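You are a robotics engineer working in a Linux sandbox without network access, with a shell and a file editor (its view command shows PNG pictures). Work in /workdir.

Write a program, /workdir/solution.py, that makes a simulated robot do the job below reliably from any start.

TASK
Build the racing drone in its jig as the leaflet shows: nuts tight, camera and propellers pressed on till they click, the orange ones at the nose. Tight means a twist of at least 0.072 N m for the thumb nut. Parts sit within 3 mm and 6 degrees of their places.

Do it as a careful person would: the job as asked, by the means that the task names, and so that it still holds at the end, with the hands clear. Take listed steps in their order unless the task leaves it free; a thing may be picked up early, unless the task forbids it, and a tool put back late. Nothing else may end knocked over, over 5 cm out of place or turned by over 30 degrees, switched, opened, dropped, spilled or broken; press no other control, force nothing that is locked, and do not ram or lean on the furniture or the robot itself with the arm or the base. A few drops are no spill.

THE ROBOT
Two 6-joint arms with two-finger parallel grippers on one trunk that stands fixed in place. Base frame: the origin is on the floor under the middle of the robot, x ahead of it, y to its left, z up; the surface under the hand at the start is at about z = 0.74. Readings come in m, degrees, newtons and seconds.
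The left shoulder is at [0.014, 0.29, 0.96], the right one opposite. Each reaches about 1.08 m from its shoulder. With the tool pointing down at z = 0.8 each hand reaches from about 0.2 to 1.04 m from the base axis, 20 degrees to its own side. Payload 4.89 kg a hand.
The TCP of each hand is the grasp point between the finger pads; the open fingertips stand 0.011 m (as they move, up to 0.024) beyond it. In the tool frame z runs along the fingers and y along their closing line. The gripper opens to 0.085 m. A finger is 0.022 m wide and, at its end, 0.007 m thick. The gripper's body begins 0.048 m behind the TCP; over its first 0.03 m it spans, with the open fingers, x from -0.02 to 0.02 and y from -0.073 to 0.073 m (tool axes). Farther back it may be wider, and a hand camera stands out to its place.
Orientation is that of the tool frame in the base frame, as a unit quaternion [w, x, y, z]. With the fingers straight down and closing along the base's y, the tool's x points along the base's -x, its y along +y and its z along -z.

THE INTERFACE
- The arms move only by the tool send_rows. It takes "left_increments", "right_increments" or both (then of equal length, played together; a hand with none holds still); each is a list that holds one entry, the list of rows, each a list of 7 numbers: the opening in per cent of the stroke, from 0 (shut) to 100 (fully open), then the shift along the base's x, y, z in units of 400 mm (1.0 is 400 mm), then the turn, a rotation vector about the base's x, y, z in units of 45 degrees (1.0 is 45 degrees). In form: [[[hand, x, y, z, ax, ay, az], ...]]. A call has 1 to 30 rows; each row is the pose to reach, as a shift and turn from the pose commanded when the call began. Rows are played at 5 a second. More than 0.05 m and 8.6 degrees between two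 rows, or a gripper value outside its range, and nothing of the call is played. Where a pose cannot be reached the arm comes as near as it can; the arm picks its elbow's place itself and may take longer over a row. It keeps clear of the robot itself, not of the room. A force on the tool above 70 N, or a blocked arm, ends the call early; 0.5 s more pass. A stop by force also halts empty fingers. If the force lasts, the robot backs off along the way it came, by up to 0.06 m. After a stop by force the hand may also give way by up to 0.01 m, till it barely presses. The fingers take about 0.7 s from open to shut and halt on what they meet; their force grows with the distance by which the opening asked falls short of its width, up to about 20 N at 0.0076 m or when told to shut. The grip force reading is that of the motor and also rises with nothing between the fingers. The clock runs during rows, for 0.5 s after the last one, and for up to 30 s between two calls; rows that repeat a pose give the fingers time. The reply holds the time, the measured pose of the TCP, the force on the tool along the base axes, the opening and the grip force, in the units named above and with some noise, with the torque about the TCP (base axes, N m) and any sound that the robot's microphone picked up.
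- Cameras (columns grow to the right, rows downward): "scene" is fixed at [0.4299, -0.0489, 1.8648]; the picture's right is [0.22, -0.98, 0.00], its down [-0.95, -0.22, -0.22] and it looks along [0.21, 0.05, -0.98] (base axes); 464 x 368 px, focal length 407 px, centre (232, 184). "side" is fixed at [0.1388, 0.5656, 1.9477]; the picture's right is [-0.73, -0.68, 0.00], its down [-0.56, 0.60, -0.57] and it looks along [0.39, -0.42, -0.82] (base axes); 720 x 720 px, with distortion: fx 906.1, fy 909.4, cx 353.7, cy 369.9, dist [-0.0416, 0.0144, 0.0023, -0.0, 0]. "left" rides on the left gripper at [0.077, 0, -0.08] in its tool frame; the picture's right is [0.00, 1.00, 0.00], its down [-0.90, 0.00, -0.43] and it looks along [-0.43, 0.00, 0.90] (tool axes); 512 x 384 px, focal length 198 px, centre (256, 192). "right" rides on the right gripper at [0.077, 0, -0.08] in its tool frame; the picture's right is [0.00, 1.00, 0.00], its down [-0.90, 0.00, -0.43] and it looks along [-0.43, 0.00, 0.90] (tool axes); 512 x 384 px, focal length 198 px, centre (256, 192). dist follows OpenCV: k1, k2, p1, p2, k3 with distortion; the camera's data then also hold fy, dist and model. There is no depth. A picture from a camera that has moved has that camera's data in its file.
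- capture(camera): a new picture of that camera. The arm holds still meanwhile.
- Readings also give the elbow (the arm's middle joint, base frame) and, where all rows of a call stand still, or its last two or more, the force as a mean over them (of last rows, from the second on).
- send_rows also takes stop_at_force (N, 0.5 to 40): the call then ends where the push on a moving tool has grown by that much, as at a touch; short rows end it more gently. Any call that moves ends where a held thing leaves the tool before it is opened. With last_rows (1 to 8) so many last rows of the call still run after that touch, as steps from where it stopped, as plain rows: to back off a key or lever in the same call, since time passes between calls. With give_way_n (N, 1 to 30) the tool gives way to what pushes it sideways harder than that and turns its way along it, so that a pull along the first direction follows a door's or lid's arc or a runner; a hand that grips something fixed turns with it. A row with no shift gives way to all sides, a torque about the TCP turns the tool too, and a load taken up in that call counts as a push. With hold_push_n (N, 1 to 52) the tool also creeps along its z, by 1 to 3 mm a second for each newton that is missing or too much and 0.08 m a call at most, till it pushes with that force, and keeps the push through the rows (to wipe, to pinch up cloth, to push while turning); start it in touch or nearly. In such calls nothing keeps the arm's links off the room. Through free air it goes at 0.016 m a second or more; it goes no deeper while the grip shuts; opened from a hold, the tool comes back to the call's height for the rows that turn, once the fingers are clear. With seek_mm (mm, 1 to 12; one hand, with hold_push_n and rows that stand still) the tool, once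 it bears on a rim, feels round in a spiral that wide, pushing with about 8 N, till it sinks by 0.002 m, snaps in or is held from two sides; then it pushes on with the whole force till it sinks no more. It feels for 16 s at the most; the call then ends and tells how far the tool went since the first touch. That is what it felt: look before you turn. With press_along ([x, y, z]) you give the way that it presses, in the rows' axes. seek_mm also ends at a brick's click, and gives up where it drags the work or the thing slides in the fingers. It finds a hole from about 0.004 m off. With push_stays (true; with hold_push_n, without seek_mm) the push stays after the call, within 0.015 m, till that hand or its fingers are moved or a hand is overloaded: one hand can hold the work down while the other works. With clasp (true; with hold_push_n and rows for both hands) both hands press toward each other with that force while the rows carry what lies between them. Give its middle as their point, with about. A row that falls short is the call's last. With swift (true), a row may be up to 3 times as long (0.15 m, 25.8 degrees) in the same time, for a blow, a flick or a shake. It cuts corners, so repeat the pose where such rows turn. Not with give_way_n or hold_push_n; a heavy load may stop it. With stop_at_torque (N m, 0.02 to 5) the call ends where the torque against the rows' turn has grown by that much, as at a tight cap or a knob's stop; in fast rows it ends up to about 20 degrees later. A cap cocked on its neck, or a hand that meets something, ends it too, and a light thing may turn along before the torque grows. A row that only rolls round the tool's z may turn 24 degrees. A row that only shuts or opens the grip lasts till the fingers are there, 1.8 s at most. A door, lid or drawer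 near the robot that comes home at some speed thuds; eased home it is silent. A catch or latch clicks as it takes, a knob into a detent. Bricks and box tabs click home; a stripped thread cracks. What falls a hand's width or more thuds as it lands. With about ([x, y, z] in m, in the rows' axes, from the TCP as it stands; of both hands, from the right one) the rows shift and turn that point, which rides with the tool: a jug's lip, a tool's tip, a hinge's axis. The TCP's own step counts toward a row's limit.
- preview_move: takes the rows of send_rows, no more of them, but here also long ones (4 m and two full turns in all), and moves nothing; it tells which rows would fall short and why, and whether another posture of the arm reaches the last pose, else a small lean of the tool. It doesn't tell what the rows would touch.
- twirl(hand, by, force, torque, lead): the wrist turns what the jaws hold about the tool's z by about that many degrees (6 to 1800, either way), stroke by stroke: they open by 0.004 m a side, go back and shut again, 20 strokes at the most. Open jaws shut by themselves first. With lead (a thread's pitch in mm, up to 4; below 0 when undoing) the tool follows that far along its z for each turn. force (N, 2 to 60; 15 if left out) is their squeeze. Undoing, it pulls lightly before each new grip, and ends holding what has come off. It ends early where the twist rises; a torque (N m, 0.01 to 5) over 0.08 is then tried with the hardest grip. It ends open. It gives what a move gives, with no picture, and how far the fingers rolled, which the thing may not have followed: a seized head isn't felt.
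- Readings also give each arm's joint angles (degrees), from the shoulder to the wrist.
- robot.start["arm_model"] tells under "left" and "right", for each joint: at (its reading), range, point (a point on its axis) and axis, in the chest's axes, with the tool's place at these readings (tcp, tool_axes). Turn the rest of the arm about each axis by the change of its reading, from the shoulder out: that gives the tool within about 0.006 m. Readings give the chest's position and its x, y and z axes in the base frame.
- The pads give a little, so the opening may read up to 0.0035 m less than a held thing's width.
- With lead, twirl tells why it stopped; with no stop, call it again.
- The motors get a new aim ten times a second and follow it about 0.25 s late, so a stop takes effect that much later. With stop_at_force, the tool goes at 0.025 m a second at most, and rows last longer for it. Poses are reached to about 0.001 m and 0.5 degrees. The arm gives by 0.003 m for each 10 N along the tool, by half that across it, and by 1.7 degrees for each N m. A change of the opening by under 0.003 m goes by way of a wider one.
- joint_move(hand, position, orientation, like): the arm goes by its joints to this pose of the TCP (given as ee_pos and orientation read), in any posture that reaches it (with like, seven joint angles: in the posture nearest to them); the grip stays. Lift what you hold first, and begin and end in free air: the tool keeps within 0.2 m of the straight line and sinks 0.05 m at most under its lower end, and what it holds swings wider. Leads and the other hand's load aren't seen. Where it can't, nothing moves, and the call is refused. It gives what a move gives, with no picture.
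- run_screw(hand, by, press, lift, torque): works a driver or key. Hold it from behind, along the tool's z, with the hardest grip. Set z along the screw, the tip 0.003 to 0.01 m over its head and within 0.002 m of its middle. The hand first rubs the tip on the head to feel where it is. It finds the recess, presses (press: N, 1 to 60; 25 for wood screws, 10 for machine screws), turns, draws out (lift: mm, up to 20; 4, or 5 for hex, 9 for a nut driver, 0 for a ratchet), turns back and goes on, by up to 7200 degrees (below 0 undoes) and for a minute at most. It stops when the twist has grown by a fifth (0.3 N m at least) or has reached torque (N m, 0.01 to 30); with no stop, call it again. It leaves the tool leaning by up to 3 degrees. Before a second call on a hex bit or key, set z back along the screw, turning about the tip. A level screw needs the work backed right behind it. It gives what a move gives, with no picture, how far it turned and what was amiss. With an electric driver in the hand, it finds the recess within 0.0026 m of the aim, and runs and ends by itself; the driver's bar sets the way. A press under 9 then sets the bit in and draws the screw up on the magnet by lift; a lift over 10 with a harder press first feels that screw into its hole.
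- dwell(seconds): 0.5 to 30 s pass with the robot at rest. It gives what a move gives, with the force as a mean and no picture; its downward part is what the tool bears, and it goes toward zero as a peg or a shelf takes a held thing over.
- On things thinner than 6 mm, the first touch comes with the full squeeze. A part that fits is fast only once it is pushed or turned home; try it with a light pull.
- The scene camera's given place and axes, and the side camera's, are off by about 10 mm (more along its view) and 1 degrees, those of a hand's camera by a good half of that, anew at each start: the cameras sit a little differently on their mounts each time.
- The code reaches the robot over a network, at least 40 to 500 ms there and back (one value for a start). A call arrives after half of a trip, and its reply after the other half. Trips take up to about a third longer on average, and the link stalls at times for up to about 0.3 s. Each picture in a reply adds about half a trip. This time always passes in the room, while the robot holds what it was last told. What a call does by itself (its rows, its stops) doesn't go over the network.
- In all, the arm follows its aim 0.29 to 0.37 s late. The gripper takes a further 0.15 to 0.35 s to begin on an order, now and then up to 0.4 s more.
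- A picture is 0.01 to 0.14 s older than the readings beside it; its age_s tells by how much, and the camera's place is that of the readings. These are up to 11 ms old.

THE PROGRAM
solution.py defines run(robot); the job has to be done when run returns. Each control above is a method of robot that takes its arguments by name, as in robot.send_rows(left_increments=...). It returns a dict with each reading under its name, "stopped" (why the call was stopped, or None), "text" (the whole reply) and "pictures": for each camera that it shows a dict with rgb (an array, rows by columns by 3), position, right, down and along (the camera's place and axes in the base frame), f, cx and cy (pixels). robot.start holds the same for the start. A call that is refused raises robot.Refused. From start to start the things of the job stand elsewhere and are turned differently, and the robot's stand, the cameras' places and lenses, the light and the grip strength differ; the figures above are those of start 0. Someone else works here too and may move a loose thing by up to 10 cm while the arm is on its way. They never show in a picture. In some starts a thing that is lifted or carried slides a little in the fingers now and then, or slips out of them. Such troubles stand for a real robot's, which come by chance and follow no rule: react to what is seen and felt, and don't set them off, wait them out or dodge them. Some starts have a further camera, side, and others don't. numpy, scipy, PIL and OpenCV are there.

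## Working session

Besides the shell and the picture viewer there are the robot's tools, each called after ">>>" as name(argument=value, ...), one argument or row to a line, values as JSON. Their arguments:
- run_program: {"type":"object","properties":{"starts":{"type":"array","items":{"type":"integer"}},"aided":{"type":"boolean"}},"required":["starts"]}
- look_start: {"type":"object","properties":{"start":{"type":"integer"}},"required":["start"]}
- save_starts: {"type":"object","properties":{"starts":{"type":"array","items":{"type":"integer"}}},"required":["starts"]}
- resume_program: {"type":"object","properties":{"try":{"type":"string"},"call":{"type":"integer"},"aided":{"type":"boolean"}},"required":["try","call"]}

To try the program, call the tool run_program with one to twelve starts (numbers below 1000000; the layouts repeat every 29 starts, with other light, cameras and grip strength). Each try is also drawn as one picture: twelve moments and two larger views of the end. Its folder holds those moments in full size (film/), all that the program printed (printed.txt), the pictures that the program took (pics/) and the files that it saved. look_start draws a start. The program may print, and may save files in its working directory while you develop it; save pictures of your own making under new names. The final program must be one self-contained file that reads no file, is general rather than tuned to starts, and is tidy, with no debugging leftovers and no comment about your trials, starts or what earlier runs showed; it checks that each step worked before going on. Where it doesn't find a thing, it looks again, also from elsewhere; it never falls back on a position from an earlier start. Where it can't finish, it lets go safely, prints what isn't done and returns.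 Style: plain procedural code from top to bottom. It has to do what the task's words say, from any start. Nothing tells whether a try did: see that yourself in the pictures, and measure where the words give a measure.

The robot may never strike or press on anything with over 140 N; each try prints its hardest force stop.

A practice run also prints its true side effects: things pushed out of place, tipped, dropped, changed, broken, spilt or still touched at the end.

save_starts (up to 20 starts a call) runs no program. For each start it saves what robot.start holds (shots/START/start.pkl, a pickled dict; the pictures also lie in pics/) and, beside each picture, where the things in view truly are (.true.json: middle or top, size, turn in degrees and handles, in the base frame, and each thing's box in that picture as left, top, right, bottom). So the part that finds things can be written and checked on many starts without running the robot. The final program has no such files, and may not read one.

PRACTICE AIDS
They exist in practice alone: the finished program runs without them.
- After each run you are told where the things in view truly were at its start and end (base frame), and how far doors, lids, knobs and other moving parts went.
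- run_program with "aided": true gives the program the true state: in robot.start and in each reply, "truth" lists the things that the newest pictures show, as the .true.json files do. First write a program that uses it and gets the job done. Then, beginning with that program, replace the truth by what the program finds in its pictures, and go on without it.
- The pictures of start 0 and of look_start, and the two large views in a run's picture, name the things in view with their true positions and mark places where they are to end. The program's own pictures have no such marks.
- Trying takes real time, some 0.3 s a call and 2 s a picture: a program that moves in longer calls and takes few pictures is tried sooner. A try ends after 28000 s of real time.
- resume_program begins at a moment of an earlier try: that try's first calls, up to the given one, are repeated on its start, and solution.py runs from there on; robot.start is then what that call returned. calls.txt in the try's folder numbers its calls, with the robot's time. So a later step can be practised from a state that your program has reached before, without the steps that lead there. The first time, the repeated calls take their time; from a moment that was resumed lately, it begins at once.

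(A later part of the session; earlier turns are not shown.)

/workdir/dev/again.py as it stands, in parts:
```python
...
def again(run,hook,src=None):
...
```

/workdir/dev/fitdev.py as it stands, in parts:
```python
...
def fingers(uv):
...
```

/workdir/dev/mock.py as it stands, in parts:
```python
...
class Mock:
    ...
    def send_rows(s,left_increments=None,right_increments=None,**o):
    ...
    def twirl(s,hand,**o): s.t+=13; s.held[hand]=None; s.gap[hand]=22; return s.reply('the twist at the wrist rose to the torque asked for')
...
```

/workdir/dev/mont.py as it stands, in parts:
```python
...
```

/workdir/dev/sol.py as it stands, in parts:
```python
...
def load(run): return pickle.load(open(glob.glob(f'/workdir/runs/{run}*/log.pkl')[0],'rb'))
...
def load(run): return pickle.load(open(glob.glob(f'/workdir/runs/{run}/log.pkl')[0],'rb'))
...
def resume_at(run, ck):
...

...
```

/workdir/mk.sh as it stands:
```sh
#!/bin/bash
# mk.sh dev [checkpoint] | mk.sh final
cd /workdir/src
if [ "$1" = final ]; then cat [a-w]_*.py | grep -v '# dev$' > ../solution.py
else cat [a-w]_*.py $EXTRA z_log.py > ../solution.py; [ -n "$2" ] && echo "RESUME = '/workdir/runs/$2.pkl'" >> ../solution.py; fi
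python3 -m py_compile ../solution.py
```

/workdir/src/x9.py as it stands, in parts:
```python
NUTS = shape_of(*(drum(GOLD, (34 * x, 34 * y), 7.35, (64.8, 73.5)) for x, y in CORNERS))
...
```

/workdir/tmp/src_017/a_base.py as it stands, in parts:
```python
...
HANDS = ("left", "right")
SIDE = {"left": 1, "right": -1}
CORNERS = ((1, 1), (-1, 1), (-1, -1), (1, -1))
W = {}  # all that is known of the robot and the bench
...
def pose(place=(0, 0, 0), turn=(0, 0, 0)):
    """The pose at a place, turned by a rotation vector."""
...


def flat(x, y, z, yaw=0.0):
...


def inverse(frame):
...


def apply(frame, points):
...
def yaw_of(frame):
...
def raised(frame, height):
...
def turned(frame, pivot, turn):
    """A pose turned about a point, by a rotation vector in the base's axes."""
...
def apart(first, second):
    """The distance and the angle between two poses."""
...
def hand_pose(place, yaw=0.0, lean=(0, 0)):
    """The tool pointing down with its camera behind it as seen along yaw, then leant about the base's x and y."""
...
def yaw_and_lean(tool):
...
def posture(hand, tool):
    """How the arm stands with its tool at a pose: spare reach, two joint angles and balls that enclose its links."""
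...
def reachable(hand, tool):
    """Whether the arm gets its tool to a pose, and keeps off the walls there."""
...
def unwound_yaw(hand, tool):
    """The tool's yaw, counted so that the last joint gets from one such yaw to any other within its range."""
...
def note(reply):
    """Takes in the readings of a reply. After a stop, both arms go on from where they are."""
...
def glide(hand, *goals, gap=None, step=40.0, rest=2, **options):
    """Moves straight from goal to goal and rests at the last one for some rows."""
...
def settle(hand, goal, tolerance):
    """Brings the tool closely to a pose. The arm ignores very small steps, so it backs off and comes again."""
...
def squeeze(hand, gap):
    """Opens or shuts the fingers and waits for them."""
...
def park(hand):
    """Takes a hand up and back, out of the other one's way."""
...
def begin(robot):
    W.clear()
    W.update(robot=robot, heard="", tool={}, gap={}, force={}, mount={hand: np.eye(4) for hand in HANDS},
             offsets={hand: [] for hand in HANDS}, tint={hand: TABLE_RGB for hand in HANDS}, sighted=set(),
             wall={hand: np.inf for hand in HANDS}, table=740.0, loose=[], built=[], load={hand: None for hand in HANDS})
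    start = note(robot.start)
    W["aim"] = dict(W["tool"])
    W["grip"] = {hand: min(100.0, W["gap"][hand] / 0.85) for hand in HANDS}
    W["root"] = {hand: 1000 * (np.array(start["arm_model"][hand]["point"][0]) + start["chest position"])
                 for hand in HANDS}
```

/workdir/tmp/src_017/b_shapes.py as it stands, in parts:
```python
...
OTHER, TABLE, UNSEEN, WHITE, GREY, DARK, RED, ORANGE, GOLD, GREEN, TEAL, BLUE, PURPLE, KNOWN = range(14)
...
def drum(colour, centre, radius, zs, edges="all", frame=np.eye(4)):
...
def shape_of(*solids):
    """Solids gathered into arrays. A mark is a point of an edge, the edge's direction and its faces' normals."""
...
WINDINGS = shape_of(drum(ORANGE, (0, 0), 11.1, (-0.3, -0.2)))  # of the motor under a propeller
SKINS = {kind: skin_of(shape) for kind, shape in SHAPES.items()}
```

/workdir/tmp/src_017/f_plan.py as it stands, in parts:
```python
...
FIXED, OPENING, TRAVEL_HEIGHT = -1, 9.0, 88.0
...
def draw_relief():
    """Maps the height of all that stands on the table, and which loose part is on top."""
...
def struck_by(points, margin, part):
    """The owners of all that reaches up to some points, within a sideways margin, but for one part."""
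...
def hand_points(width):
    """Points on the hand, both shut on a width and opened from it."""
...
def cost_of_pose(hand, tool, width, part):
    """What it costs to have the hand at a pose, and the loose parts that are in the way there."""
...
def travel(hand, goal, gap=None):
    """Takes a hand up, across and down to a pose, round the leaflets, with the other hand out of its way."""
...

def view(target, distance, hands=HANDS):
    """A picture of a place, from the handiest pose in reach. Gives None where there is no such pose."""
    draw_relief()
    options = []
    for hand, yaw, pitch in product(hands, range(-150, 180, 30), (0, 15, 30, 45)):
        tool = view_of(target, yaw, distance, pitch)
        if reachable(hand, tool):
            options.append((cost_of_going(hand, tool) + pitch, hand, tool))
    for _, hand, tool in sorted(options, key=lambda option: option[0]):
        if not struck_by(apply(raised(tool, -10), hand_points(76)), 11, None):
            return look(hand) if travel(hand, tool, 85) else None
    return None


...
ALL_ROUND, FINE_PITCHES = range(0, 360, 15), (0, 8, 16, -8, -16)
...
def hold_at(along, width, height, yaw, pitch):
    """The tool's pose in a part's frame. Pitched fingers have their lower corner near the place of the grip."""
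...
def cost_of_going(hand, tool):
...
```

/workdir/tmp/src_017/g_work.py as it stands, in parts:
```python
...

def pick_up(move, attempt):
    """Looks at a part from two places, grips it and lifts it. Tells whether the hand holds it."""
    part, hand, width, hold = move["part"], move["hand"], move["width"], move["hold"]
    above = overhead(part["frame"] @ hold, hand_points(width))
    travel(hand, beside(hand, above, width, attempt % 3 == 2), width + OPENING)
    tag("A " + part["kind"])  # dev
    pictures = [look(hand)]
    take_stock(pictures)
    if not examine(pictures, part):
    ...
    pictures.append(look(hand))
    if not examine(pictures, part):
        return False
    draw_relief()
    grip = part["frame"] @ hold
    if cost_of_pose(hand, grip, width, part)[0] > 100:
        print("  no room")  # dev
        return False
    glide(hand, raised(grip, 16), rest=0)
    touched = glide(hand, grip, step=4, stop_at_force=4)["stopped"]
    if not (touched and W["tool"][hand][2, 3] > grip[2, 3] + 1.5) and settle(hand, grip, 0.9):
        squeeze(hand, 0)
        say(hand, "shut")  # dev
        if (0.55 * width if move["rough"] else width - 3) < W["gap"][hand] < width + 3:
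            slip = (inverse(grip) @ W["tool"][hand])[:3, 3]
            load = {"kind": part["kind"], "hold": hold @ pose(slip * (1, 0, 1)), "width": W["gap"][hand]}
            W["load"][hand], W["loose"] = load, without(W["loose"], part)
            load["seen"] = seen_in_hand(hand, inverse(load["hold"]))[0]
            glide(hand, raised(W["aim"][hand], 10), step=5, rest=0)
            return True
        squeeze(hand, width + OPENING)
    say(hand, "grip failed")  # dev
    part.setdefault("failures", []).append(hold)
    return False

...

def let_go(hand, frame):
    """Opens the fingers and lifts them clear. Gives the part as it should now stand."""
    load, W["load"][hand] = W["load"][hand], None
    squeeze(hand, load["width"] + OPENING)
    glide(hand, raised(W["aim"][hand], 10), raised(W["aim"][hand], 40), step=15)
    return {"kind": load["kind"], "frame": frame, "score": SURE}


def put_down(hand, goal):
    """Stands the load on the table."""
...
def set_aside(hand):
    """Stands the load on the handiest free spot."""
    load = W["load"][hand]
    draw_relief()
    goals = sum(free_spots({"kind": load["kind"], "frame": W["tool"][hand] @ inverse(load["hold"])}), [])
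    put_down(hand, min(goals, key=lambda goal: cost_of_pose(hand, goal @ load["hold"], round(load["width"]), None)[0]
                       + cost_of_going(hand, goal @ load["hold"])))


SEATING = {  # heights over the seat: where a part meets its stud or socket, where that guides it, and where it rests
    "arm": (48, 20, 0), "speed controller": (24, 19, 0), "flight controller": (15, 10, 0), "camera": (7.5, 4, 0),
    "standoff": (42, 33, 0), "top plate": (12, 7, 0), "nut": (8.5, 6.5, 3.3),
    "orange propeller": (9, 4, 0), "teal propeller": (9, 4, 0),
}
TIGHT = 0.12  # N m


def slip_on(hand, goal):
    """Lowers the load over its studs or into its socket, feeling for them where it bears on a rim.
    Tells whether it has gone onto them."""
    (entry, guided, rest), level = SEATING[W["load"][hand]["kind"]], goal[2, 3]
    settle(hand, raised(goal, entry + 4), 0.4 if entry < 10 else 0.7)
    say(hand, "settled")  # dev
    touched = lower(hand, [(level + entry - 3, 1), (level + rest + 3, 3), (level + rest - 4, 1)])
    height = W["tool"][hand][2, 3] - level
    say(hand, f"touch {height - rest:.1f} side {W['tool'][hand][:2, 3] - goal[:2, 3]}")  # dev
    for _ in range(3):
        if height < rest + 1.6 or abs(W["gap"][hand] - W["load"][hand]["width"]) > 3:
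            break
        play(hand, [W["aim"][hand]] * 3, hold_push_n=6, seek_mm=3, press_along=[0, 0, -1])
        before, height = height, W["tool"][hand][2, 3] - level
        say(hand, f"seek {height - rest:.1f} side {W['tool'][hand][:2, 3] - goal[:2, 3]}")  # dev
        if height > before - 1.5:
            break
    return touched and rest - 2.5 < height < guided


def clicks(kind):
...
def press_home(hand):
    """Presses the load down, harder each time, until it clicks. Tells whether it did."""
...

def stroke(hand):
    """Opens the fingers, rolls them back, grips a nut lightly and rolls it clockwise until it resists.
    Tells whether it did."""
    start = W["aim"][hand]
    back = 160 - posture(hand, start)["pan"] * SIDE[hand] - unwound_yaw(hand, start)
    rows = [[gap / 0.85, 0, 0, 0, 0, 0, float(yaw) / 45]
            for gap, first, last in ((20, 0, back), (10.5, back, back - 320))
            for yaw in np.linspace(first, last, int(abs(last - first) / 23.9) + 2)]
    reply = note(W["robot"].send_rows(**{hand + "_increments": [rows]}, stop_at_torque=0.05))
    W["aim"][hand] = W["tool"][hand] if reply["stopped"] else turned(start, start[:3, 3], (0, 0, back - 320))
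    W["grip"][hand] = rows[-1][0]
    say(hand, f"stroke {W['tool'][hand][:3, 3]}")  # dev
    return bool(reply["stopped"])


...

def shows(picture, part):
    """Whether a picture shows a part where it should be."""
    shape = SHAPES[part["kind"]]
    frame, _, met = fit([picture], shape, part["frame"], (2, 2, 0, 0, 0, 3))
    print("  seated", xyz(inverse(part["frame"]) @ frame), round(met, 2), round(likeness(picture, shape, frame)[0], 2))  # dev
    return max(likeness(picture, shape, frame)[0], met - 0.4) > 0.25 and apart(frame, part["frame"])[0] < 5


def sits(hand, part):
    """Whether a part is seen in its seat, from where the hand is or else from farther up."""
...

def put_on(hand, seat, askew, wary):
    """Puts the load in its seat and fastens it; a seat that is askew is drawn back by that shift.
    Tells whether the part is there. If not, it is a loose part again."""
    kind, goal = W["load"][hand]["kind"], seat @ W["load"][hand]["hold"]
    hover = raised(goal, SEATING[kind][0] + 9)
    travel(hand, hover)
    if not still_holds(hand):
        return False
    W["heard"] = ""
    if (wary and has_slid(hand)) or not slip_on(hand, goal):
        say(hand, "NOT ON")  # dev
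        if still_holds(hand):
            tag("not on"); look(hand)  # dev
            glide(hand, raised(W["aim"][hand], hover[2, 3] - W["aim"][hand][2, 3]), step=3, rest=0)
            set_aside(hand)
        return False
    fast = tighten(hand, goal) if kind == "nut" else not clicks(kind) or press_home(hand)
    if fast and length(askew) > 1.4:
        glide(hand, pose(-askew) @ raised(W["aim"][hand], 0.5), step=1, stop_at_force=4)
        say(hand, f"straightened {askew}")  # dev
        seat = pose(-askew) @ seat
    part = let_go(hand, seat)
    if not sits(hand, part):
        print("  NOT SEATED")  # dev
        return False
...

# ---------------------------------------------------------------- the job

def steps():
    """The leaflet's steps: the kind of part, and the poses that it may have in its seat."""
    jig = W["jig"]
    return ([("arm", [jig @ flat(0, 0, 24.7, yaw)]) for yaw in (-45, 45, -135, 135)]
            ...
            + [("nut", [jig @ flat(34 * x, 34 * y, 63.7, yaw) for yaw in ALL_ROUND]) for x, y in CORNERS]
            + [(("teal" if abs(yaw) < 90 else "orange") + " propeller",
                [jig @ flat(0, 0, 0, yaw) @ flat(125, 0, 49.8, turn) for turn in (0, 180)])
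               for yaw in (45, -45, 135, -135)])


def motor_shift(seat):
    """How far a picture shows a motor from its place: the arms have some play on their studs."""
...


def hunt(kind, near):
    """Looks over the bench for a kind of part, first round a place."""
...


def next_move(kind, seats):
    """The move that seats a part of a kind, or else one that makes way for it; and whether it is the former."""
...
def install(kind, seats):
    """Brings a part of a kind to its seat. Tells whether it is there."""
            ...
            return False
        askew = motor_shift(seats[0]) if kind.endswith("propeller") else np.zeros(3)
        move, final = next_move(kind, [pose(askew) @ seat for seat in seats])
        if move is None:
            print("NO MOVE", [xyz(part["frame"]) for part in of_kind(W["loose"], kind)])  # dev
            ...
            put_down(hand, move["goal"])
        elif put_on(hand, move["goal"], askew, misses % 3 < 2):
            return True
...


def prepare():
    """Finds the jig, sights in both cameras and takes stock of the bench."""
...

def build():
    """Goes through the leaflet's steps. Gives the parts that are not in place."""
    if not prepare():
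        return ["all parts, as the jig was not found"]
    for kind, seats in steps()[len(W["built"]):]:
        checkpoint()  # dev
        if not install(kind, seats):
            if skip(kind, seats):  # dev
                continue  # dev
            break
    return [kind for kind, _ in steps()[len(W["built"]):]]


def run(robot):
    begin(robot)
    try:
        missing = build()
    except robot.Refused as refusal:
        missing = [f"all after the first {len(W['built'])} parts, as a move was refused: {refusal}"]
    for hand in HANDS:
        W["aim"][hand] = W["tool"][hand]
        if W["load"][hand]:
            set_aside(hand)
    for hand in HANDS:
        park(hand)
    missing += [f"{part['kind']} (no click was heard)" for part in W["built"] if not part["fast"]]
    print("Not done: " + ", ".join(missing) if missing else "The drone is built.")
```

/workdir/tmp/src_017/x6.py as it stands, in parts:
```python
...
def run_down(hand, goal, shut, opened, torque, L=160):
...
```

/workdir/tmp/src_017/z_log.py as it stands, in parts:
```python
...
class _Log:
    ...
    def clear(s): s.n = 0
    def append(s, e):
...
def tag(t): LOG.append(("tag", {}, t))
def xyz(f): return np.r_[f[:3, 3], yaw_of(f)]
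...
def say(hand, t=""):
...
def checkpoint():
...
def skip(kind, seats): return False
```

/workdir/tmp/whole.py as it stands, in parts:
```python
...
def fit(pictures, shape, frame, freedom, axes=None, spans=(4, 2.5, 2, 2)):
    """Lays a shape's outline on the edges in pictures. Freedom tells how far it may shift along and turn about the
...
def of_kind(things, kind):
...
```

```bash
cd /workdir; python3 - <<'E'
import re
p='src/g_work.py'; s=open(p).read()
def rep(a,b,cnt=1):
    global s
    assert s.count(a)>=1,a
    s=s.replace(a,b,cnt)

# pick_up shares the descent
rep('''def pick_up(move, attempt):''','''def reach_down(hand, grip, tolerance):
    """Lowers the open fingers round a part. Tells whether they got there."""
    glide(hand, raised(grip, 16), rest=0)
    touched = glide(hand, grip, step=4, stop_at_force=4)["stopped"]
    return not (touched and W["tool"][hand][2, 3] > grip[2, 3] + 1.5) and settle(hand, grip, tolerance)


def pick_up(move, attempt):''')
rep('''    glide(hand, raised(grip, 16), rest=0)
    touched = glide(hand, grip, step=4, stop_at_force=4)["stopped"]
    if not (touched and W["tool"][hand][2, 3] > grip[2, 3] + 1.5) and settle(hand, grip, 0.9):
''','''    if reach_down(hand, grip, 0.9):
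''')
rep('''            load = {"kind": part["kind"], "hold": hold @ pose(slip * (1, 0, 1)), "width": W["gap"][hand]}
''','''            load = {**part, "hold": hold @ pose(slip * (1, 0, 1)), "width": W["gap"][hand]}
''')
rep('''    """Stands the load on the handiest free spot."""''','''    """Stands the load on the handiest free spot, or else where it was taken from."""''')
rep('''    put_down(hand, min(goals, key=lambda goal: cost_of_pose(hand, goal @ load["hold"], round(load["width"]), None)[0]
                       + cost_of_going(hand, goal @ load["hold"])))
''','''    costs = [cost_of_pose(hand, goal @ load["hold"], round(load["width"]), None)[0]
             + cost_of_going(hand, goal @ load["hold"]) for goal in goals]
    put_down(hand, goals[np.argmin(costs)] if np.isfinite(costs).any() else load["frame"])
''')
rep('''def let_go(hand, frame):
    """Opens the fingers and lifts them clear. Gives the part as it should now stand."""
    load, W["load"][hand] = W["load"][hand], None
    squeeze(hand, load["width"] + OPENING)
    glide(hand, raised(W["aim"][hand], 10), raised(W["aim"][hand], 40), step=15)
''','''def withdraw(hand, width):
    """Opens the fingers from a width and lifts them clear."""
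    squeeze(hand, width + OPENING)
    glide(hand, raised(W["aim"][hand], 10), raised(W["aim"][hand], 40), step=15)


def let_go(hand, frame):
    """Lets go of the load. Gives the part as it should now stand."""
    load, W["load"][hand] = W["load"][hand], None
    withdraw(hand, load["width"])
''')
rep('''}
TIGHT = 0.12  # N m
''','''}
''')
a=s.index('def stroke(hand):'); b=s.index('def shows(')
s=s[:a]+'''def run_down(hand, strokes):
    """Turns a nut down its stud with a light grip, for some strokes or until it resists. The tool sinks faster than
    the nut, lest the thread lift the frame. Tells whether the nut is between the fingers."""
    for _ in range(strokes):
        start = W["aim"][hand]
        back = 160 - posture(hand, start)["pan"] * SIDE[hand] - unwound_yaw(hand, start)
        rows = [[gap / 0.85, 0, 0, yaw / STROKE / 400, 0, 0, yaw / 45]
                for gap, first, last in ((20, 0, back), (10.5, back, back - STROKE))
                for yaw in np.linspace(first, last, int(abs(last - first) / 23.9) + 2).tolist()]
        W["aim"][hand] = raised(turned(start, start[:3, 3], (0, 0, back - STROKE)), back / STROKE - 1)
        W["grip"][hand] = rows[-1][0]
        reply = note(W["robot"].send_rows(**{hand + "_increments": [rows]}, stop_at_torque=0.05))
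        say(hand, f"stroke {W['tool'][hand][:3, 3]}")  # dev
        if reply["stopped"] or reply[hand + "_torque"][2] > 0.08 or W["gap"][hand] < 12:
            break
    return W["gap"][hand] > 12


def start_nut(hand, goal):
    """Screws a nut on, to within a turn of tight. Tells whether the fingers turned it."""
    squeeze(hand, 20)
    glide(hand, hand_pose(raised(goal, 1.3)[:3, 3], yaw_and_lean(W["aim"][hand])[0]), rest=1)
    return run_down(hand, 6)


'''+s[b:]
rep('''def slip_on(hand, goal):''','''def slip_on(hand, goal):''')
rep('''    "orange propeller": (9, 4, 0), "teal propeller": (9, 4, 0),
}
''','''    "orange propeller": (9, 4, 0), "teal propeller": (9, 4, 0),
}
STROKE = 320  # how far the wrist turns a nut at one go
''')
rep('''def put_on(hand, seat, askew, wary):
    """Puts the load in its seat and fastens it; a seat that is askew is drawn back by that shift.
    Tells whether the part is there. If not, it is a loose part again."""''','''def put_on(hand, seat, wary):
    """Puts the load in its seat. Tells whether the part is there. If not, it is a loose part again."""''')
a=s.index('    fast = tighten(hand, goal) if kind'); b=s.index('# ---------------------------------------------------------------- the job')
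s=s[:a]+'''    fast = start_nut(hand, goal) if kind == "nut" else not clicks(kind) or press_home(hand)
    part = let_go(hand, seat)
    if not sits(hand, part):
        print("  NOT SEATED")  # dev
        return False
    if kind == "nut" and not fast:
        W["loose"].append({**part, "frame": raised(seat, SEATING[kind][2])})
        return False
    if not fast:
        W["faults"].append(f"the {kind} did not click")
    W["built"].append(part)
    return True


# ---------------------------------------------------------------- straight arms and tight nuts

MOTORS = [flat(0, 0, 0, yaw) @ flat(125, 0, 49.8) for yaw in (45, -45, 135, -135)]
TIGHT = 0.12  # N m


def motor_in(picture, seat):
    """The pose of the motor that a picture shows at or near a seat, or None."""
    if picture is None:
        return None
    frame, _, met = fit([picture], WINDINGS, seat, (3, 3, 0, 0, 0, 0), spans=(8, 6, 4, 3, 2, 2))
    return frame if met > 0.5 else None


def look_at_drone():
    """The poses of the frame, which has some play in the jig, and of the motors, whose arms have some on the frame."""
    tag("drone")  # dev
    picture = view(apply(W["jig"], (0, 0, 50)), 200, yaw_of(W["jig"]) + np.arange(0, 360, 90), (12,))
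    frame, _, met = fit([picture], NUTS, W["jig"], (3, 3, 0, 0, 0, 3)) if picture else (None, None, 0)
    motors = [motor_in(picture, W["jig"] @ seat) for seat in MOTORS]  # dev
    if picture: print("  drone", xyz(inverse(W["jig"]) @ frame)[[0, 1, 3]], round(met, 2), "rel", *(np.round([np.nan if m is None else (inverse(f @ seat) @ m)[1, 3] for m, seat in zip(motors, MOTORS)], 1) for f in (frame, W["jig"])))  # dev
    return frame if met > 0.4 else W["jig"], [motor_in(picture, W["jig"] @ seat) for seat in MOTORS]


def straddle(grips, width):
    """Brings the handiest hand's open fingers round a part of the drone. Gives that hand, or None."""
    draw_relief()
    options = [(hand, grip) for hand, grip in product(HANDS, grips) if reachable(hand, grip)
               and not struck_by(apply(raised(grip, 16), hand_points(width)), 6, None)]
    for hand, grip in sorted(options, key=lambda option: cost_of_going(*option))[:2]:
        travel(hand, raised(grip, 20), width + OPENING)
        if reach_down(hand, grip, 0.5):
            return hand
        say(hand, "straddle failed")  # dev
        withdraw(hand, width)
    print("NO STRADDLE")  # dev
    return None


def straighten(base=None):
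    """Centres between the fingers each motor that is off its place on a base, or else on the frame.
    Gives what a last look at the drone shows."""
    frame, motors = look_at_drone()
    for number, place in enumerate(MOTORS):
        seat = (frame if base is None else base) @ place
        if motors[number] is None or abs((inverse(seat) @ motors[number])[1, 3]) > 1.3:
            hand = straddle([seat @ hold_at(0, 28, -13, yaw, 0) for yaw in (0, 180)], 37)
            if hand:
                squeeze(hand, 27.5)
                say(hand, f"centred {number}")  # dev
                withdraw(hand, 37)
                frame, motors = look_at_drone()
    return frame, motors


def tighten(seat):
    """Twists a nut tight. Tells whether the twist rose as far as it should."""
    hand, tight = straddle([raised(seat, 1.3) @ hold_at(0, 15, 2.5, yaw, 0) for yaw in ALL_ROUND], 15), False
    if hand and run_down(hand, 8):
        for _ in range(3):
            reply = note(W["robot"].twirl(hand=hand, by=720, force=15, torque=TIGHT, lead=0.5))
            W["aim"][hand] = W["tool"][hand]
            say(hand, "twirl")  # dev
            if reply["stopped"]:
                tight = "torque" in reply["stopped"]
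                break
    if hand:
        withdraw(hand, 15)
    return tight


def clamp_frame():
    """Tightens the nuts crosswise. The first two fix the arms, so these are set straight before each of them."""
    for number, (x, y) in enumerate(CORNERS[::2] + CORNERS[1::2]):
        frame = (straighten() if number < 2 else look_at_drone())[0]
        if not any(tighten(frame @ flat(34 * x, 34 * y, 63.7)) for _ in range(2)):
            W["faults"].append("a nut is not tight")
    frame, motors = straighten(W["jig"])
    W["faults"] += ["an arm sits askew" for motor, place in zip(motors, MOTORS)
                    if motor is not None and apart(frame @ place, motor)[0] > 3]


'''+s[b:]
rep('''            + [(("teal" if abs(yaw) < 90 else "orange") + " propeller",
                [jig @ flat(0, 0, 0, yaw) @ flat(125, 0, 49.8, turn) for turn in (0, 180)])
               for yaw in (45, -45, 135, -135)])
''','''            + [("teal propeller" if motor[0, 3] > 0 else "orange propeller",
                [jig @ motor @ flat(0, 0, 0, yaw) for yaw in (0, 180)]) for motor in MOTORS])
''')
a=s.index('def motor_shift(seat):'); b=s.index('def hunt(')
s=s[:a]+'''def on_motor(seats):
    """A propeller's seats, shifted to where a close look shows its motor."""
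    tag("motor")  # dev
    motor = motor_in(view(seats[0][:3, 3], 150), seats[0])
    print("  motor", None if motor is None else (motor - seats[0])[:2, 3])  # dev
    return seats if motor is None else [pose((motor - seats[0])[:3, 3]) @ seat for seat in seats]


'''+s[b:]
rep('''        askew = motor_shift(seats[0]) if kind.endswith("propeller") else np.zeros(3)
        move, final = next_move(kind, [pose(askew) @ seat for seat in seats])
''','''        move, final = next_move(kind, on_motor(seats) if kind.endswith("propeller") else seats)
''')
rep('put_on(hand, move["goal"], askew, misses % 3 < 2)','put_on(hand, move["goal"], misses % 3 < 2)')
a=s.index('def build():')
s=s[:a]+'''def build():
    """Goes through the leaflet's steps, as far as it can."""
    for kind, seats in steps()[len(W["built"]):]:
        checkpoint()  # dev
        if not install(kind, seats):
            if skip(kind, seats):  # dev
                continue  # dev
            break
        if kind == "nut" and len(of_kind(W["built"], kind)) == len(CORNERS):
            clamp_frame()
    W["faults"] += [f"{kind} not put on" for kind, _ in steps()[len(W["built"]):]]


def run(robot):
    begin(robot)
    try:
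        if prepare():
            build()
        else:
            W["faults"].append("nothing is built, as the jig could not be found and measured")
    except robot.Refused as refusal:
        W["faults"].append(f"all after the first {len(W['built'])} parts, as a move was refused: {refusal}")
    for hand in HANDS:
        W["aim"][hand] = W["tool"][hand]
        if W["load"][hand]:
            set_aside(hand)
    for hand in HANDS:
        park(hand)
    print("Not done: " + "; ".join(W["faults"]) if W["faults"] else "The drone is built.")
'''
open(p,'w').write(s)

p='src/f_plan.py'; s=open(p).read()
rep('def view(target, distance, hands=HANDS):','def view(target, distance, yaws=range(-150, 180, 30), pitches=(0, 15, 30, 45)):')
rep('product(hands, range(-150, 180, 30), (0, 15, 30, 45))','product(HANDS, yaws, pitches)')
open(p,'w').write(s)
p='src/b_shapes.py'; s=open(p).read()
rep('''SKINS = {''','''NUTS = shape_of(*(drum(GOLD, (34 * x, 34 * y), 7.35, (64.6, 73.3)) for x, y in CORNERS))  # on the frame
SKINS = {''')
open(p,'w').write(s)
p='src/a_base.py'; s=open(p).read()
rep('''             wall={hand: np.inf for hand in HANDS}, table=740.0, loose=[], built=[], load={hand: None for hand in HANDS})''','''             wall={hand: np.inf for hand in HANDS}, load={hand: None for hand in HANDS}, table=740.0,
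             loose=[], built=[], faults=[])''')
open(p,'w').write(s)
E
grep -n "view(" src/[a-w]_*.py; cat dev/mock.py | head -120
```

```text
src/e_stock.py:69:def in_clear_view(picture, part):
src/e_stock.py:95:        W["loose"] = [part for part in W["loose"] if not in_clear_view(picture, part)
src/f_plan.py:96:def view(target, distance, yaws=range(-150, 180, 30), pitches=(0, 15, 30, 45)):
src/g_work.py:218:    picture = view(middle_of(part), 190)
src/g_work.py:268:    picture = view(apply(W["jig"], (0, 0, 50)), 200, yaw_of(W["jig"]) + np.arange(0, 360, 90), (12,))
src/g_work.py:351:    motor = motor_in(view(seats[0][:3, 3], 150), seats[0])
src/g_work.py:361:        picture = view(np.append(place, W["table"]), 280)
"""dev: a crude kinematic stand-in for the robot, to run the logic offline"""
import sys,os,pickle,time,types
import numpy as np, cv2
src=open('/workdir/solution.py').read(); G={'__name__':'s'}; exec(compile(src,'/workdir/solution.py','exec'),G)
globals().update({k:v for k,v in G.items() if not k.startswith('__')})
RGB={WHITE:(215,213,205),GREY:(130,130,135),DARK:(25,25,28),RED:(190,25,25),ORANGE:(235,120,30),GOLD:(190,150,35),GREEN:(20,90,45),TEAL:(20,170,170),BLUE:(20,80,190),PURPLE:(90,30,150)}
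class Refused(Exception): pass
class Mock:
    Refused=Refused
    def __init__(s,layout,hook=None):
        K=pickle.load(open(f'/workdir/tmp/W{layout}.pkl','rb')); s.K=K; s.hook=hook
        s.parts=[dict(kind=p['kind'],frame=p['frame'].copy()) for p in K['loose']]; s.jig=K['jig']
        st=pickle.load(open(f'/workdir/shots/{layout}/start.pkl','rb'))
        s.tool={h:hand_pose(1000*np.array(st[h+'_ee_pos'])) for h in HANDS}; s.gap={h:85. for h in HANDS}; s.held={h:None for h in HANDS}; s.t=0; s.turns=0; s.n=0
        s.start=s.reply(); s.start.update({k:st[k] for k in ('arm_model','chest position')}); s.start['pictures']={h:s.shot(h) for h in HANDS}
    def reply(s,stopped=None,**kw):
        r=dict(stopped=stopped,text=stopped or '',clock=round(s.t,1),pictures={},**kw)
        for h in HANDS:
            x,y,z,w=Rotation.from_matrix(s.tool[h][:3,:3]).as_quat()
            r.update({h+'_ee_pos':list(s.tool[h][:3,3]/1000),h+'_orientation':[w,x,y,z],h+'_finger_gap':s.gap[h]/1000,h+'_wrist_force':[0,0,0],h+'_torque':[0,0,0],h+'_finger_force':0})
        return r
    def shot(s,h):
        lens=s.tool[h]@LENS; S=2; im=np.empty((384*S,512*S,3),np.uint8); im[:]=TABLE_RGB; inv=inverse(lens); items=[]
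        for sh,f in [(SHAPES['jig'],s.jig),(hand_shape(s.gap[h]),s.tool[h])]+[(SHAPES[p['kind']],p['frame']) for p in s.parts]:
            for so in sh['solids'][(3 if f is s.tool[h] else 0):]:
                c=apply(f,so['corners']); q=apply(inv,c)
                if q[:,2].min()>3 or f is s.tool[h]: items.append((c[:,2].max()-(30 if f is s.tool[h] else 0),q,so['colour']))
        for _,q,col in sorted(items,key=lambda i:i[0]):
            px=((q[:,:2]/np.maximum(q[:,2:],5)*198+(256,192))*S-0.5).clip(-4000,4000)
            cv2.fillConvexPoly(im,cv2.convexHull(np.rint(px*16).astype(np.int32)),RGB[col],cv2.LINE_8,4)
        im=cv2.GaussianBlur(cv2.resize(im,(512,384),interpolation=cv2.INTER_AREA),(0,0),0.6)
        return dict(rgb=im,position=lens[:3,3]/1000,right=lens[:3,0],down=lens[:3,1],along=lens[:3,2],f=198.,cx=256,cy=192)
    def capture(s,camera): s.t+=.3; return dict(stopped=None,text='',pictures={camera:s.shot(camera)})
    def floor(s,p):
        l=inverse(s.jig)@p['frame']; r=length(l[:2,3])
        z={'arm':(3,24.7),'speed controller':(3,30.3),'flight controller':(3,39.5),'camera':(60,24.8),'standoff':(52,30.2),'top plate':(3,60.5),'nut':(52,67),'orange propeller':(128,49.8),'teal propeller':(128,49.8)}[p['kind']]
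        if r<z[0] and p['frame'][2,2]>.9 and l[2,3]>z[1]-6: return p['frame'][2,3]-740-z[1]
        return apply(p['frame'],SHAPES[p['kind']]['corners'])[:,2].min()-740
    def grip(s,h,want):
        if s.held[h]:
            if want>s.gap[h]: s.held[h]=None; s.gap[h]=want
            return
        if want<s.gap[h]:
            for p in s.parts:
                q=apply(inverse(s.tool[h])@p['frame'],SKINS[p['kind']]); q=q[(abs(q[:,0])<11)&(q[:,2]<reach_of_tips(s.gap[h]-9))&(q[:,2]>-14)&(abs(q[:,1])<s.gap[h]/2+1)]
                if len(q) and np.ptp(q[:,1])>want:
                    p['frame']=pose(-s.tool[h][:3,1]*(q[:,1].max()+q[:,1].min())/2)@p['frame']
                    s.held[h]=(p,inverse(s.tool[h])@p['frame']); s.gap[h]=np.ptp(q[:,1]); return
        s.gap[h]=want
    def send_rows(s,left_increments=None,right_increments=None,**o):
        h='left' if left_increments else 'right'; rows=(left_increments or right_increments)[0]; st=s.tool[h]; s.t+=.8; s.n+=1
        assert 1<=len(rows)<=30,len(rows)
        for r in rows:
            assert 0<=r[0]<=100 and all(isinstance(v,(int,float)) for v in r),r
            g=pose(np.array(r[1:4])*400)@turned(st,st[:3,3],np.array(r[4:])*45); d,a=apart(g,s.tool[h])
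            assert d<=50 and (a<=8.6 or (a<=24 and d<.01)),(d,a)
            if not posture(h,g)['spare']>0: print('MOCK out of reach',g[:3,3])
            s.tool[h]=g; s.t+=.2
            if s.held[h]:
                p,rel=s.held[h]; p['frame']=g@rel
                if 'stop_at_torque' in o:
                    s.turns+=a
                    if s.turns>2150: s.turns=0; p['frame']=raised(p['frame'],803.7-p['frame'][2,3]); s.held[h]=(p,inverse(g)@p['frame']); return s.reply('the torque grew')
                elif s.floor(p)<-.01 and 'stop_at_force' in o:
                    s.tool[h]=raised(g,-s.floor(p)); p['frame']=s.tool[h]@rel
                    return s.reply('force',**({'heard':'snap'} if clicks(p['kind']) else {}))
                if s.hook and s.hook(s,h,p): s.held[h]=None; s.gap[h]=0; return s.reply('the held thing left the tool')
            s.grip(h,r[0]*.85)
        return s.reply()
    def twirl(s,hand,**o): s.t+=13; s.held[hand]=None; s.gap[hand]=22; return s.reply('the twist at the wrist rose to the torque asked for')
if __name__=='__main__':
    os.makedirs('/workdir/tmp/m',exist_ok=True); os.chdir('/workdir/tmp/m')
    for l in sys.argv[1:]:
        m=Mock(int(l)); G['LOG'].clear(); G['run'](m); print(l,'sim time',round(m.t),m.n)
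```

```bash
cd /workdir; python3 - <<'E'
p='dev/mock.py'; s=open(p).read()
s=s.replace("(a<=24 and d<.01)","(a<=24 and d<.08)")
s=s.replace("""                p,rel=s.held[h]; p['frame']=g@rel
                if 'stop_at_torque' in o:
                    s.turns+=a
                    if s.turns>2150: s.turns=0; p['frame']=raised(p['frame'],803.7-p['frame'][2,3]); s.held[h]=(p,inverse(g)@p['frame']); return s.reply('the torque grew')
""","""                p,rel=s.held[h]; old=p['frame']; p['frame']=g@rel
                if 'stop_at_torque' in o:
                    p['frame']=raised(old,-a/660); s.held[h]=(p,inverse(g)@p['frame'])
                    if p['frame'][2,3]<803.7: return s.reply('the torque grew')
""")
open(p,'w').write(s)
E
./mk.sh dev; time python3 dev/mock.py 0; grep -E "drone|centred|STRADDLE|straddle|twirl|motor |Not|built\.|Error" tmp/m/out.txt | cut -c1-170
```

```text
MB 192 real 64 cpu 59 The drone is built.

0 sim time 1241 466
  drone [-0.03  0.05 -0.1 ] 0.97 rel [nan nan nan nan] [nan nan nan nan]
  #413 t=792.7 r=0 centred 0: err [0. 0. 0.] F [0 0 0] T [0, 0, 0] gap 27.5 
  drone [-0.15 -0.03  0.05] 1.0 rel [nan nan nan nan] [nan nan nan nan]
  #422 t=811.6 r=0 centred 1: err [0. 0. 0.] F [0 0 0] T [0, 0, 0] gap 27.5 
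  drone [-0.1  -0.05 -0.02] 1.0 rel [nan nan nan nan] [nan nan nan nan]
  #431 t=829.9 r=0 centred 2: err [0. 0. 0.] F [0 0 0] T [0, 0, 0] gap 27.5 
  drone [-0.15 -0.03  0.05] 1.0 rel [nan nan nan nan] [nan nan nan nan]
  #440 t=848.2 r=0 centred 3: err [ 0. -0.  0.] F [0 0 0] T [0, 0, 0] gap 27.5 
  drone [-0.1  -0.05 -0.02] 1.0 rel [nan nan nan nan] [nan nan nan nan]
  #449 t=877.5 r=0 twirl: err [0. 0. 0.] F [0 0 0] T [0, 0, 0] gap 22.0 the twist at the wrist rose to the torque asked for
  drone [-0.07  0.05 -0.04] 0.97 rel [nan nan nan nan] [nan nan nan nan]
  #458 t=895.2 r=0 centred 0: err [0. 0. 0.] F [0 0 0] T [0, 0, 0] gap 27.5 
  drone [-0.19 -0.06  0.05] 1.0 rel [nan nan nan nan] [nan nan nan nan]
  #467 t=914.1 r=0 centred 1: err [0. 0. 0.] F [0 0 0] T [0, 0, 0] gap 27.5 
  drone [-0.15 -0.08 -0.02] 1.0 rel [nan nan nan nan] [nan nan nan nan]
  #476 t=932.4 r=0 centred 2: err [0. 0. 0.] F [0 0 0] T [0, 0, 0] gap 27.5 
  drone [-0.19 -0.06  0.05] 1.0 rel [nan nan nan nan] [nan nan nan nan]
  #485 t=950.7 r=0 centred 3: err [0. 0. 0.] F [0 0 0] T [0, 0, 0] gap 27.5 
  drone [-0.15 -0.08 -0.02] 1.0 rel [nan nan nan nan] [nan nan nan nan]
  #494 t=980.2 r=0 twirl: err [0. 0. 0.] F [0 0 0] T [0, 0, 0] gap 22.0 the twist at the wrist rose to the torque asked for
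  drone [-0.06  0.08 -0.04] 0.97 rel [nan nan nan nan] [nan nan nan nan]
  #503 t=1009.3 r=0 twirl: err [0. 0. 0.] F [0 0 0] T [0, 0, 0] gap 22.0 the twist at the wrist rose to the torque asked for
  drone [-0.04  0.13 -0.12] 0.95 rel [nan nan nan nan] [nan nan nan nan]
  #512 t=1038.2 r=0 twirl: err [0. 0. 0.] F [0 0 0] T [0, 0, 0] gap 22.0 the twist at the wrist rose to the torque asked for
  drone [-0.04  0.19 -0.08] 0.95 rel [nan nan nan nan] [nan nan nan nan]
  #521 t=1055.9 r=0 centred 0: err [0. 0. 0.] F [0 0 0] T [0, 0, 0] gap 27.5 
  drone [-0.37 -0.02 -0.  ] 1.0 rel [nan nan nan nan] [nan nan nan nan]
  #530 t=1074.8 r=0 centred 1: err [0. 0. 0.] F [0 0 0] T [0, 0, 0] gap 27.5 
  drone [-0.04  0.19 -0.08] 0.95 rel [nan nan nan nan] [nan nan nan nan]
  #539 t=1093.1 r=0 centred 2: err [ 0. -0.  0.] F [0 0 0] T [0, 0, 0] gap 27.5 
  drone [-0.37 -0.02 -0.  ] 1.0 rel [nan nan nan nan] [nan nan nan nan]
  #548 t=1111.4 r=0 centred 3: err [0. 0. 0.] F [0 0 0] T [0, 0, 0] gap 27.5 
  drone [-0.32 -0.04 -0.08] 1.0 rel [nan nan nan nan] [nan nan nan nan]
  motor None
  motor None
  motor None
  motor None
The drone is built.
real	1m5.602s
user	0m57.712s
sys	0m1.580s
```

```bash
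cd /workdir; cat dev/sol.py; cat > dev/t34.py <<'E'
import sys; sys.path.insert(0,'/workdir/dev')
from sol import *
P=resume_at('018_start20','014_start20/ck286')
for p in P:
    if p['tag']=='motors':
        print(p['n'],[round(fit([p],WINDINGS,W['jig']@s,(3,3,0,0,0,0),spans=(8,6,4,3,2,2))[2],2) for s in MOTORS], round(fit([p],NUTS,W['jig'],(3,3,0,0,0,3))[2],2))
        last=p
cv2.imwrite('/workdir/tmp/p.png',cv2.resize(last['rgb'].clip(0,255).astype(np.uint8)[...,::-1],None,fx=2,fy=2,interpolation=cv2.INTER_CUBIC))
E
python3 dev/t34.py
```

```text
"""dev: loads the sources as one module and replays logs"""
import sys,glob,pickle,os,types,time
sys.path.insert(0,'/workdir/dev')
_src=''.join(open(f).read() for f in sorted(glob.glob('/workdir/src/[a-w]_*.py')))
open('/workdir/tmp/whole.py','w').write(_src)
exec(compile(_src,'/workdir/tmp/whole.py','exec'))
from mont import mont
def tag(t): pass
np.set_printoptions(suppress=True,linewidth=190,precision=2)
def load(run): return pickle.load(open(glob.glob(f'/workdir/runs/{run}*/log.pkl')[0],'rb'))
def replay(run,fresh=True,starts=True,hook=None):
    L=load(run); P=[]; t=None; n=0
    for name,kw,rep in L:
        if name=='start':
            if fresh: begin(types.SimpleNamespace(start=rep))
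            else: note(rep)
            if hook: hook()
            if starts and fresh:
                for h in HANDS:
                    if h in rep['pictures']: p=picture_of(h,rep['pictures'][h]); p.update(tag='start',n=0,truth=rep.get('truth'),gap=W['gap'][h]); P.append(p)
            continue
        if name=='tag': t=rep; continue
        n+=1
        if name=='capture':
            if kw['camera'] in HANDS:
                p=picture_of(kw['camera'],rep['pictures'][kw['camera']]); p.update(tag=t,n=n,truth=rep.get('truth'),gap=W['gap'][kw['camera']]); P.append(p); t=None
        elif 'left_ee_pos' in rep: note(rep)
    return P
def old005():
    import logs
    begin(types.SimpleNamespace(start=pickle.load(open('/workdir/shots/0/start.pkl','rb'))))
    st=W['reply']; P=[]; mount0()
    for h in HANDS: picture_of(h,st['pictures'][h])
    for s in logs.snaps('005_start0'):
        note(s['at']); p=picture_of(s['hand'],s); p['tag']=s['tag']; p['gap']=W['gap'][s['hand']]; P.append(p)
    return P
def mount0():
    W['sighted']=set(HANDS)
    W['mount']['left']=pose((0.021,-3.513,9.685),(-0.594,-0.637,0.068)); W['mount']['right']=pose((0.096,5.373,2.088),(-0.172,-0.145,-0.023))
PAL=np.array([(255,0,255),(112,134,154),(60,0,0),(255,255,255),(150,150,150),(0,0,0),(255,0,0),(255,130,0),(255,230,0),(0,160,0),(0,220,220),(0,60,255),(140,40,200)],np.uint8)
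def bgr(p): return np.ascontiguousarray(p['rgb'].clip(0,255).astype(np.uint8)[:,:,::-1])
def labels(p): return np.ascontiguousarray(PAL[p['colours']][:,:,::-1])
def overlay(p,items,size=400,pad=12,whole=False,img=None):
    """items: (shape,frame)"""
    im=bgr(p) if img is None else img
    if whole: lo,hi=np.array([0,0]),np.array([512,384])
    else:
        c=np.vstack([pixels_of(p,apply(f,s['corners'])) for s,f in items]); m=(c.min(0)+c.max(0))/2; r=min(np.ptp(c,axis=0).max()/2+pad,256)
        lo,hi=np.rint(m-r).astype(int),np.rint(m+r).astype(int)
    sc=size/(hi-lo)[0]
    M=np.array([[sc,0,(0.5-lo[0])*sc-0.5],[0,sc,(0.5-lo[1])*sc-0.5]])
    im=cv2.warpAffine(im,M,(size,int(round((hi-lo)[1]*sc))),flags=cv2.INTER_CUBIC)
    for s,f in items:
        pts,found,ac,_=edges_of(p,s,f,lens_at(p),2)
        for q in found: cv2.circle(im,tuple(np.rint(M@np.r_[q,1]).astype(int).tolist()),1,(0,0,255),-1)
        for q in pixels_of(p,apply(f,pts)): cv2.circle(im,tuple(np.rint(M@np.r_[q,1]).astype(int).tolist()),1,(0,255,0),-1)
    return im
def xyz(f): return np.r_[f[:3,3],yaw_of(f)]
S10=[0,1,3,4,9,10,14,19,23,27]
def load(run): return pickle.load(open(glob.glob(f'/workdir/runs/{run}/log.pkl')[0],'rb'))
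def startup(run):
    P=replay(run)
    i0=[i for i,p in enumerate(P) if p['tag']=='cal']; i1=[i for i,p in enumerate(P) if p['tag']=='survey']
    sc,W['jig']=best_of(spot_jig(p) for p in P[:i0[0]+1]); pics=[]
    for h,a,b in zip(HANDS,i0,i1):
        assert fit_mount(h,P[a:b]); pics=P[b:b+3]+pics+P[a:b]
    return pics
def benchpic(scale=0.5):
    im=np.zeros((*MAP_SIZE,3),np.uint8); im[np.kron(W['bare'],np.ones((CELL,CELL)))>0]=(120,90,60)
    b=W['bench']; im[b>0]=np.stack([np.minimum(b+60,255)]*3,-1)[b>0]
    for t in known_things():
        for so in SHAPES[t['kind']]['solids']:
            c=(apply(t['frame'],so['corners'])[:,:2]-MAP_CORNER)[:,::-1]
            cv2.fillConvexPoly(im,cv2.convexHull(np.rint(c).astype(np.int32)),PAL[so['colour']][::-1].tolist())
    for h in HANDS: y=int(W['wall'][h]*SIDE[h]-MAP_CORNER[1]); cv2.line(im,(y,0),(y,1199),(0,0,255),2)
    return cv2.resize(im[::-1,::-1],None,fx=scale,fy=scale,interpolation=cv2.INTER_AREA)
import json
NAMES={'motor arm':'arm','push-on propeller':'propeller','thumb nut':'nut'}
def truth(s): return json.load(open(glob.glob(f'/workdir/shots/{s%29}/pics/*scene*.true.json')[0]))['things']
def compare(s):
    o=[]
    for t in truth(s):
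        k=NAMES.get(t['name'],t['name']); c=1000*np.array(t['centre'])
        d=[middle_of(p)-c for p in W['loose'] if p['kind'].endswith(k)]
        d=min(d,key=length) if d else np.full(3,999.)
        if length(d)>(3 if k not in('arm','speed controller') else 7): o.append((k,c,d.round(1)))
    return o
def resume_at(run, ck):
    L=load(run); begin(types.SimpleNamespace(start=L[0][2]))
    W.update(pickle.load(open(f'/workdir/runs/{ck}.pkl','rb'))); W['bench']=np.kron(W['bench'],np.ones((4,4))).astype(np.float32)
    return replay(run,fresh=False)

def load(run):
    d=f'/workdir/runs/{run}' if not run.startswith('/') else run
    if os.path.exists(d+'/log.pkl'): return pickle.load(open(d+'/log.pkl','rb'))
    L=[]; f=open(d+'/log.pk2','rb')
    while True:
        try: e=pickle.load(f)
        except EOFError: return L
        if isinstance(e[2],dict):
            for p in e[2].get('pictures',{}).values(): p['rgb']=cv2.imdecode(np.frombuffer(p['rgb'],np.uint8),1)
        L.append(e)
2 [np.float64(1.0), np.float64(0.83), np.float64(0.94), np.float64(0.75)] 0.16
32 [np.float64(1.0), np.float64(0.89), np.float64(0.83), np.float64(0.78)] 0.3
61 [np.float64(0.94), np.float64(0.94), np.float64(0.76), np.float64(0.87)] 0.5
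91 [np.float64(1.0), np.float64(0.89), np.float64(0.88), np.float64(0.8)] 0.58
137 [np.float64(1.0), np.float64(0.89), np.float64(0.83), np.float64(0.78)] 0.73
154 [np.float64(0.94), np.float64(0.89), np.float64(0.83), np.float64(0.78)] 0.77
168 [np.float64(1.0), np.float64(0.94), np.float64(0.93), np.float64(0.81)] 0.76
186 [np.float64(1.0), np.float64(0.83), np.float64(0.83), np.float64(0.83)] 0.76
201 [np.float64(1.0), np.float64(0.94), np.float64(0.89), np.float64(0.78)] 0.77
215 [np.float64(0.94), np.float64(0.94), np.float64(1.0), np.float64(0.81)] 0.78
```

View /workdir/tmp/p.png

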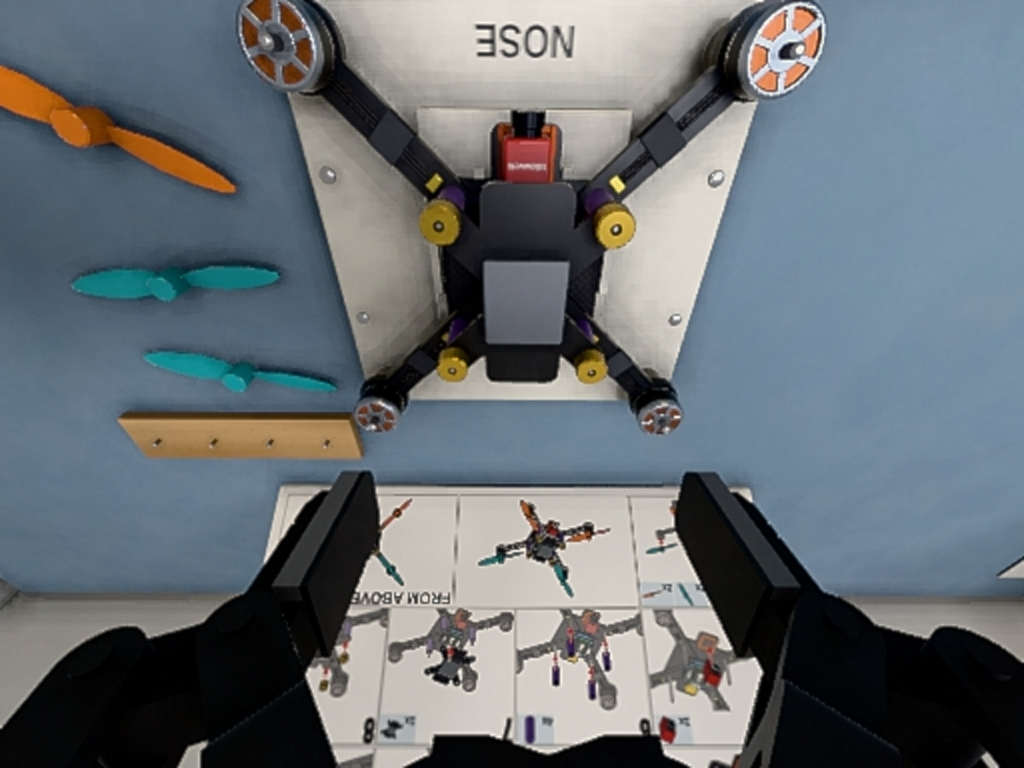

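```bash
cd /workdir; sed -i 's/(0, 0, 50)), 200, yaw_of/(0, 0, 50)), 212, yaw_of/' src/g_work.py; ./mk.sh dev; tail -1 solution.py
```

```text
def skip(kind, seats): return False
```

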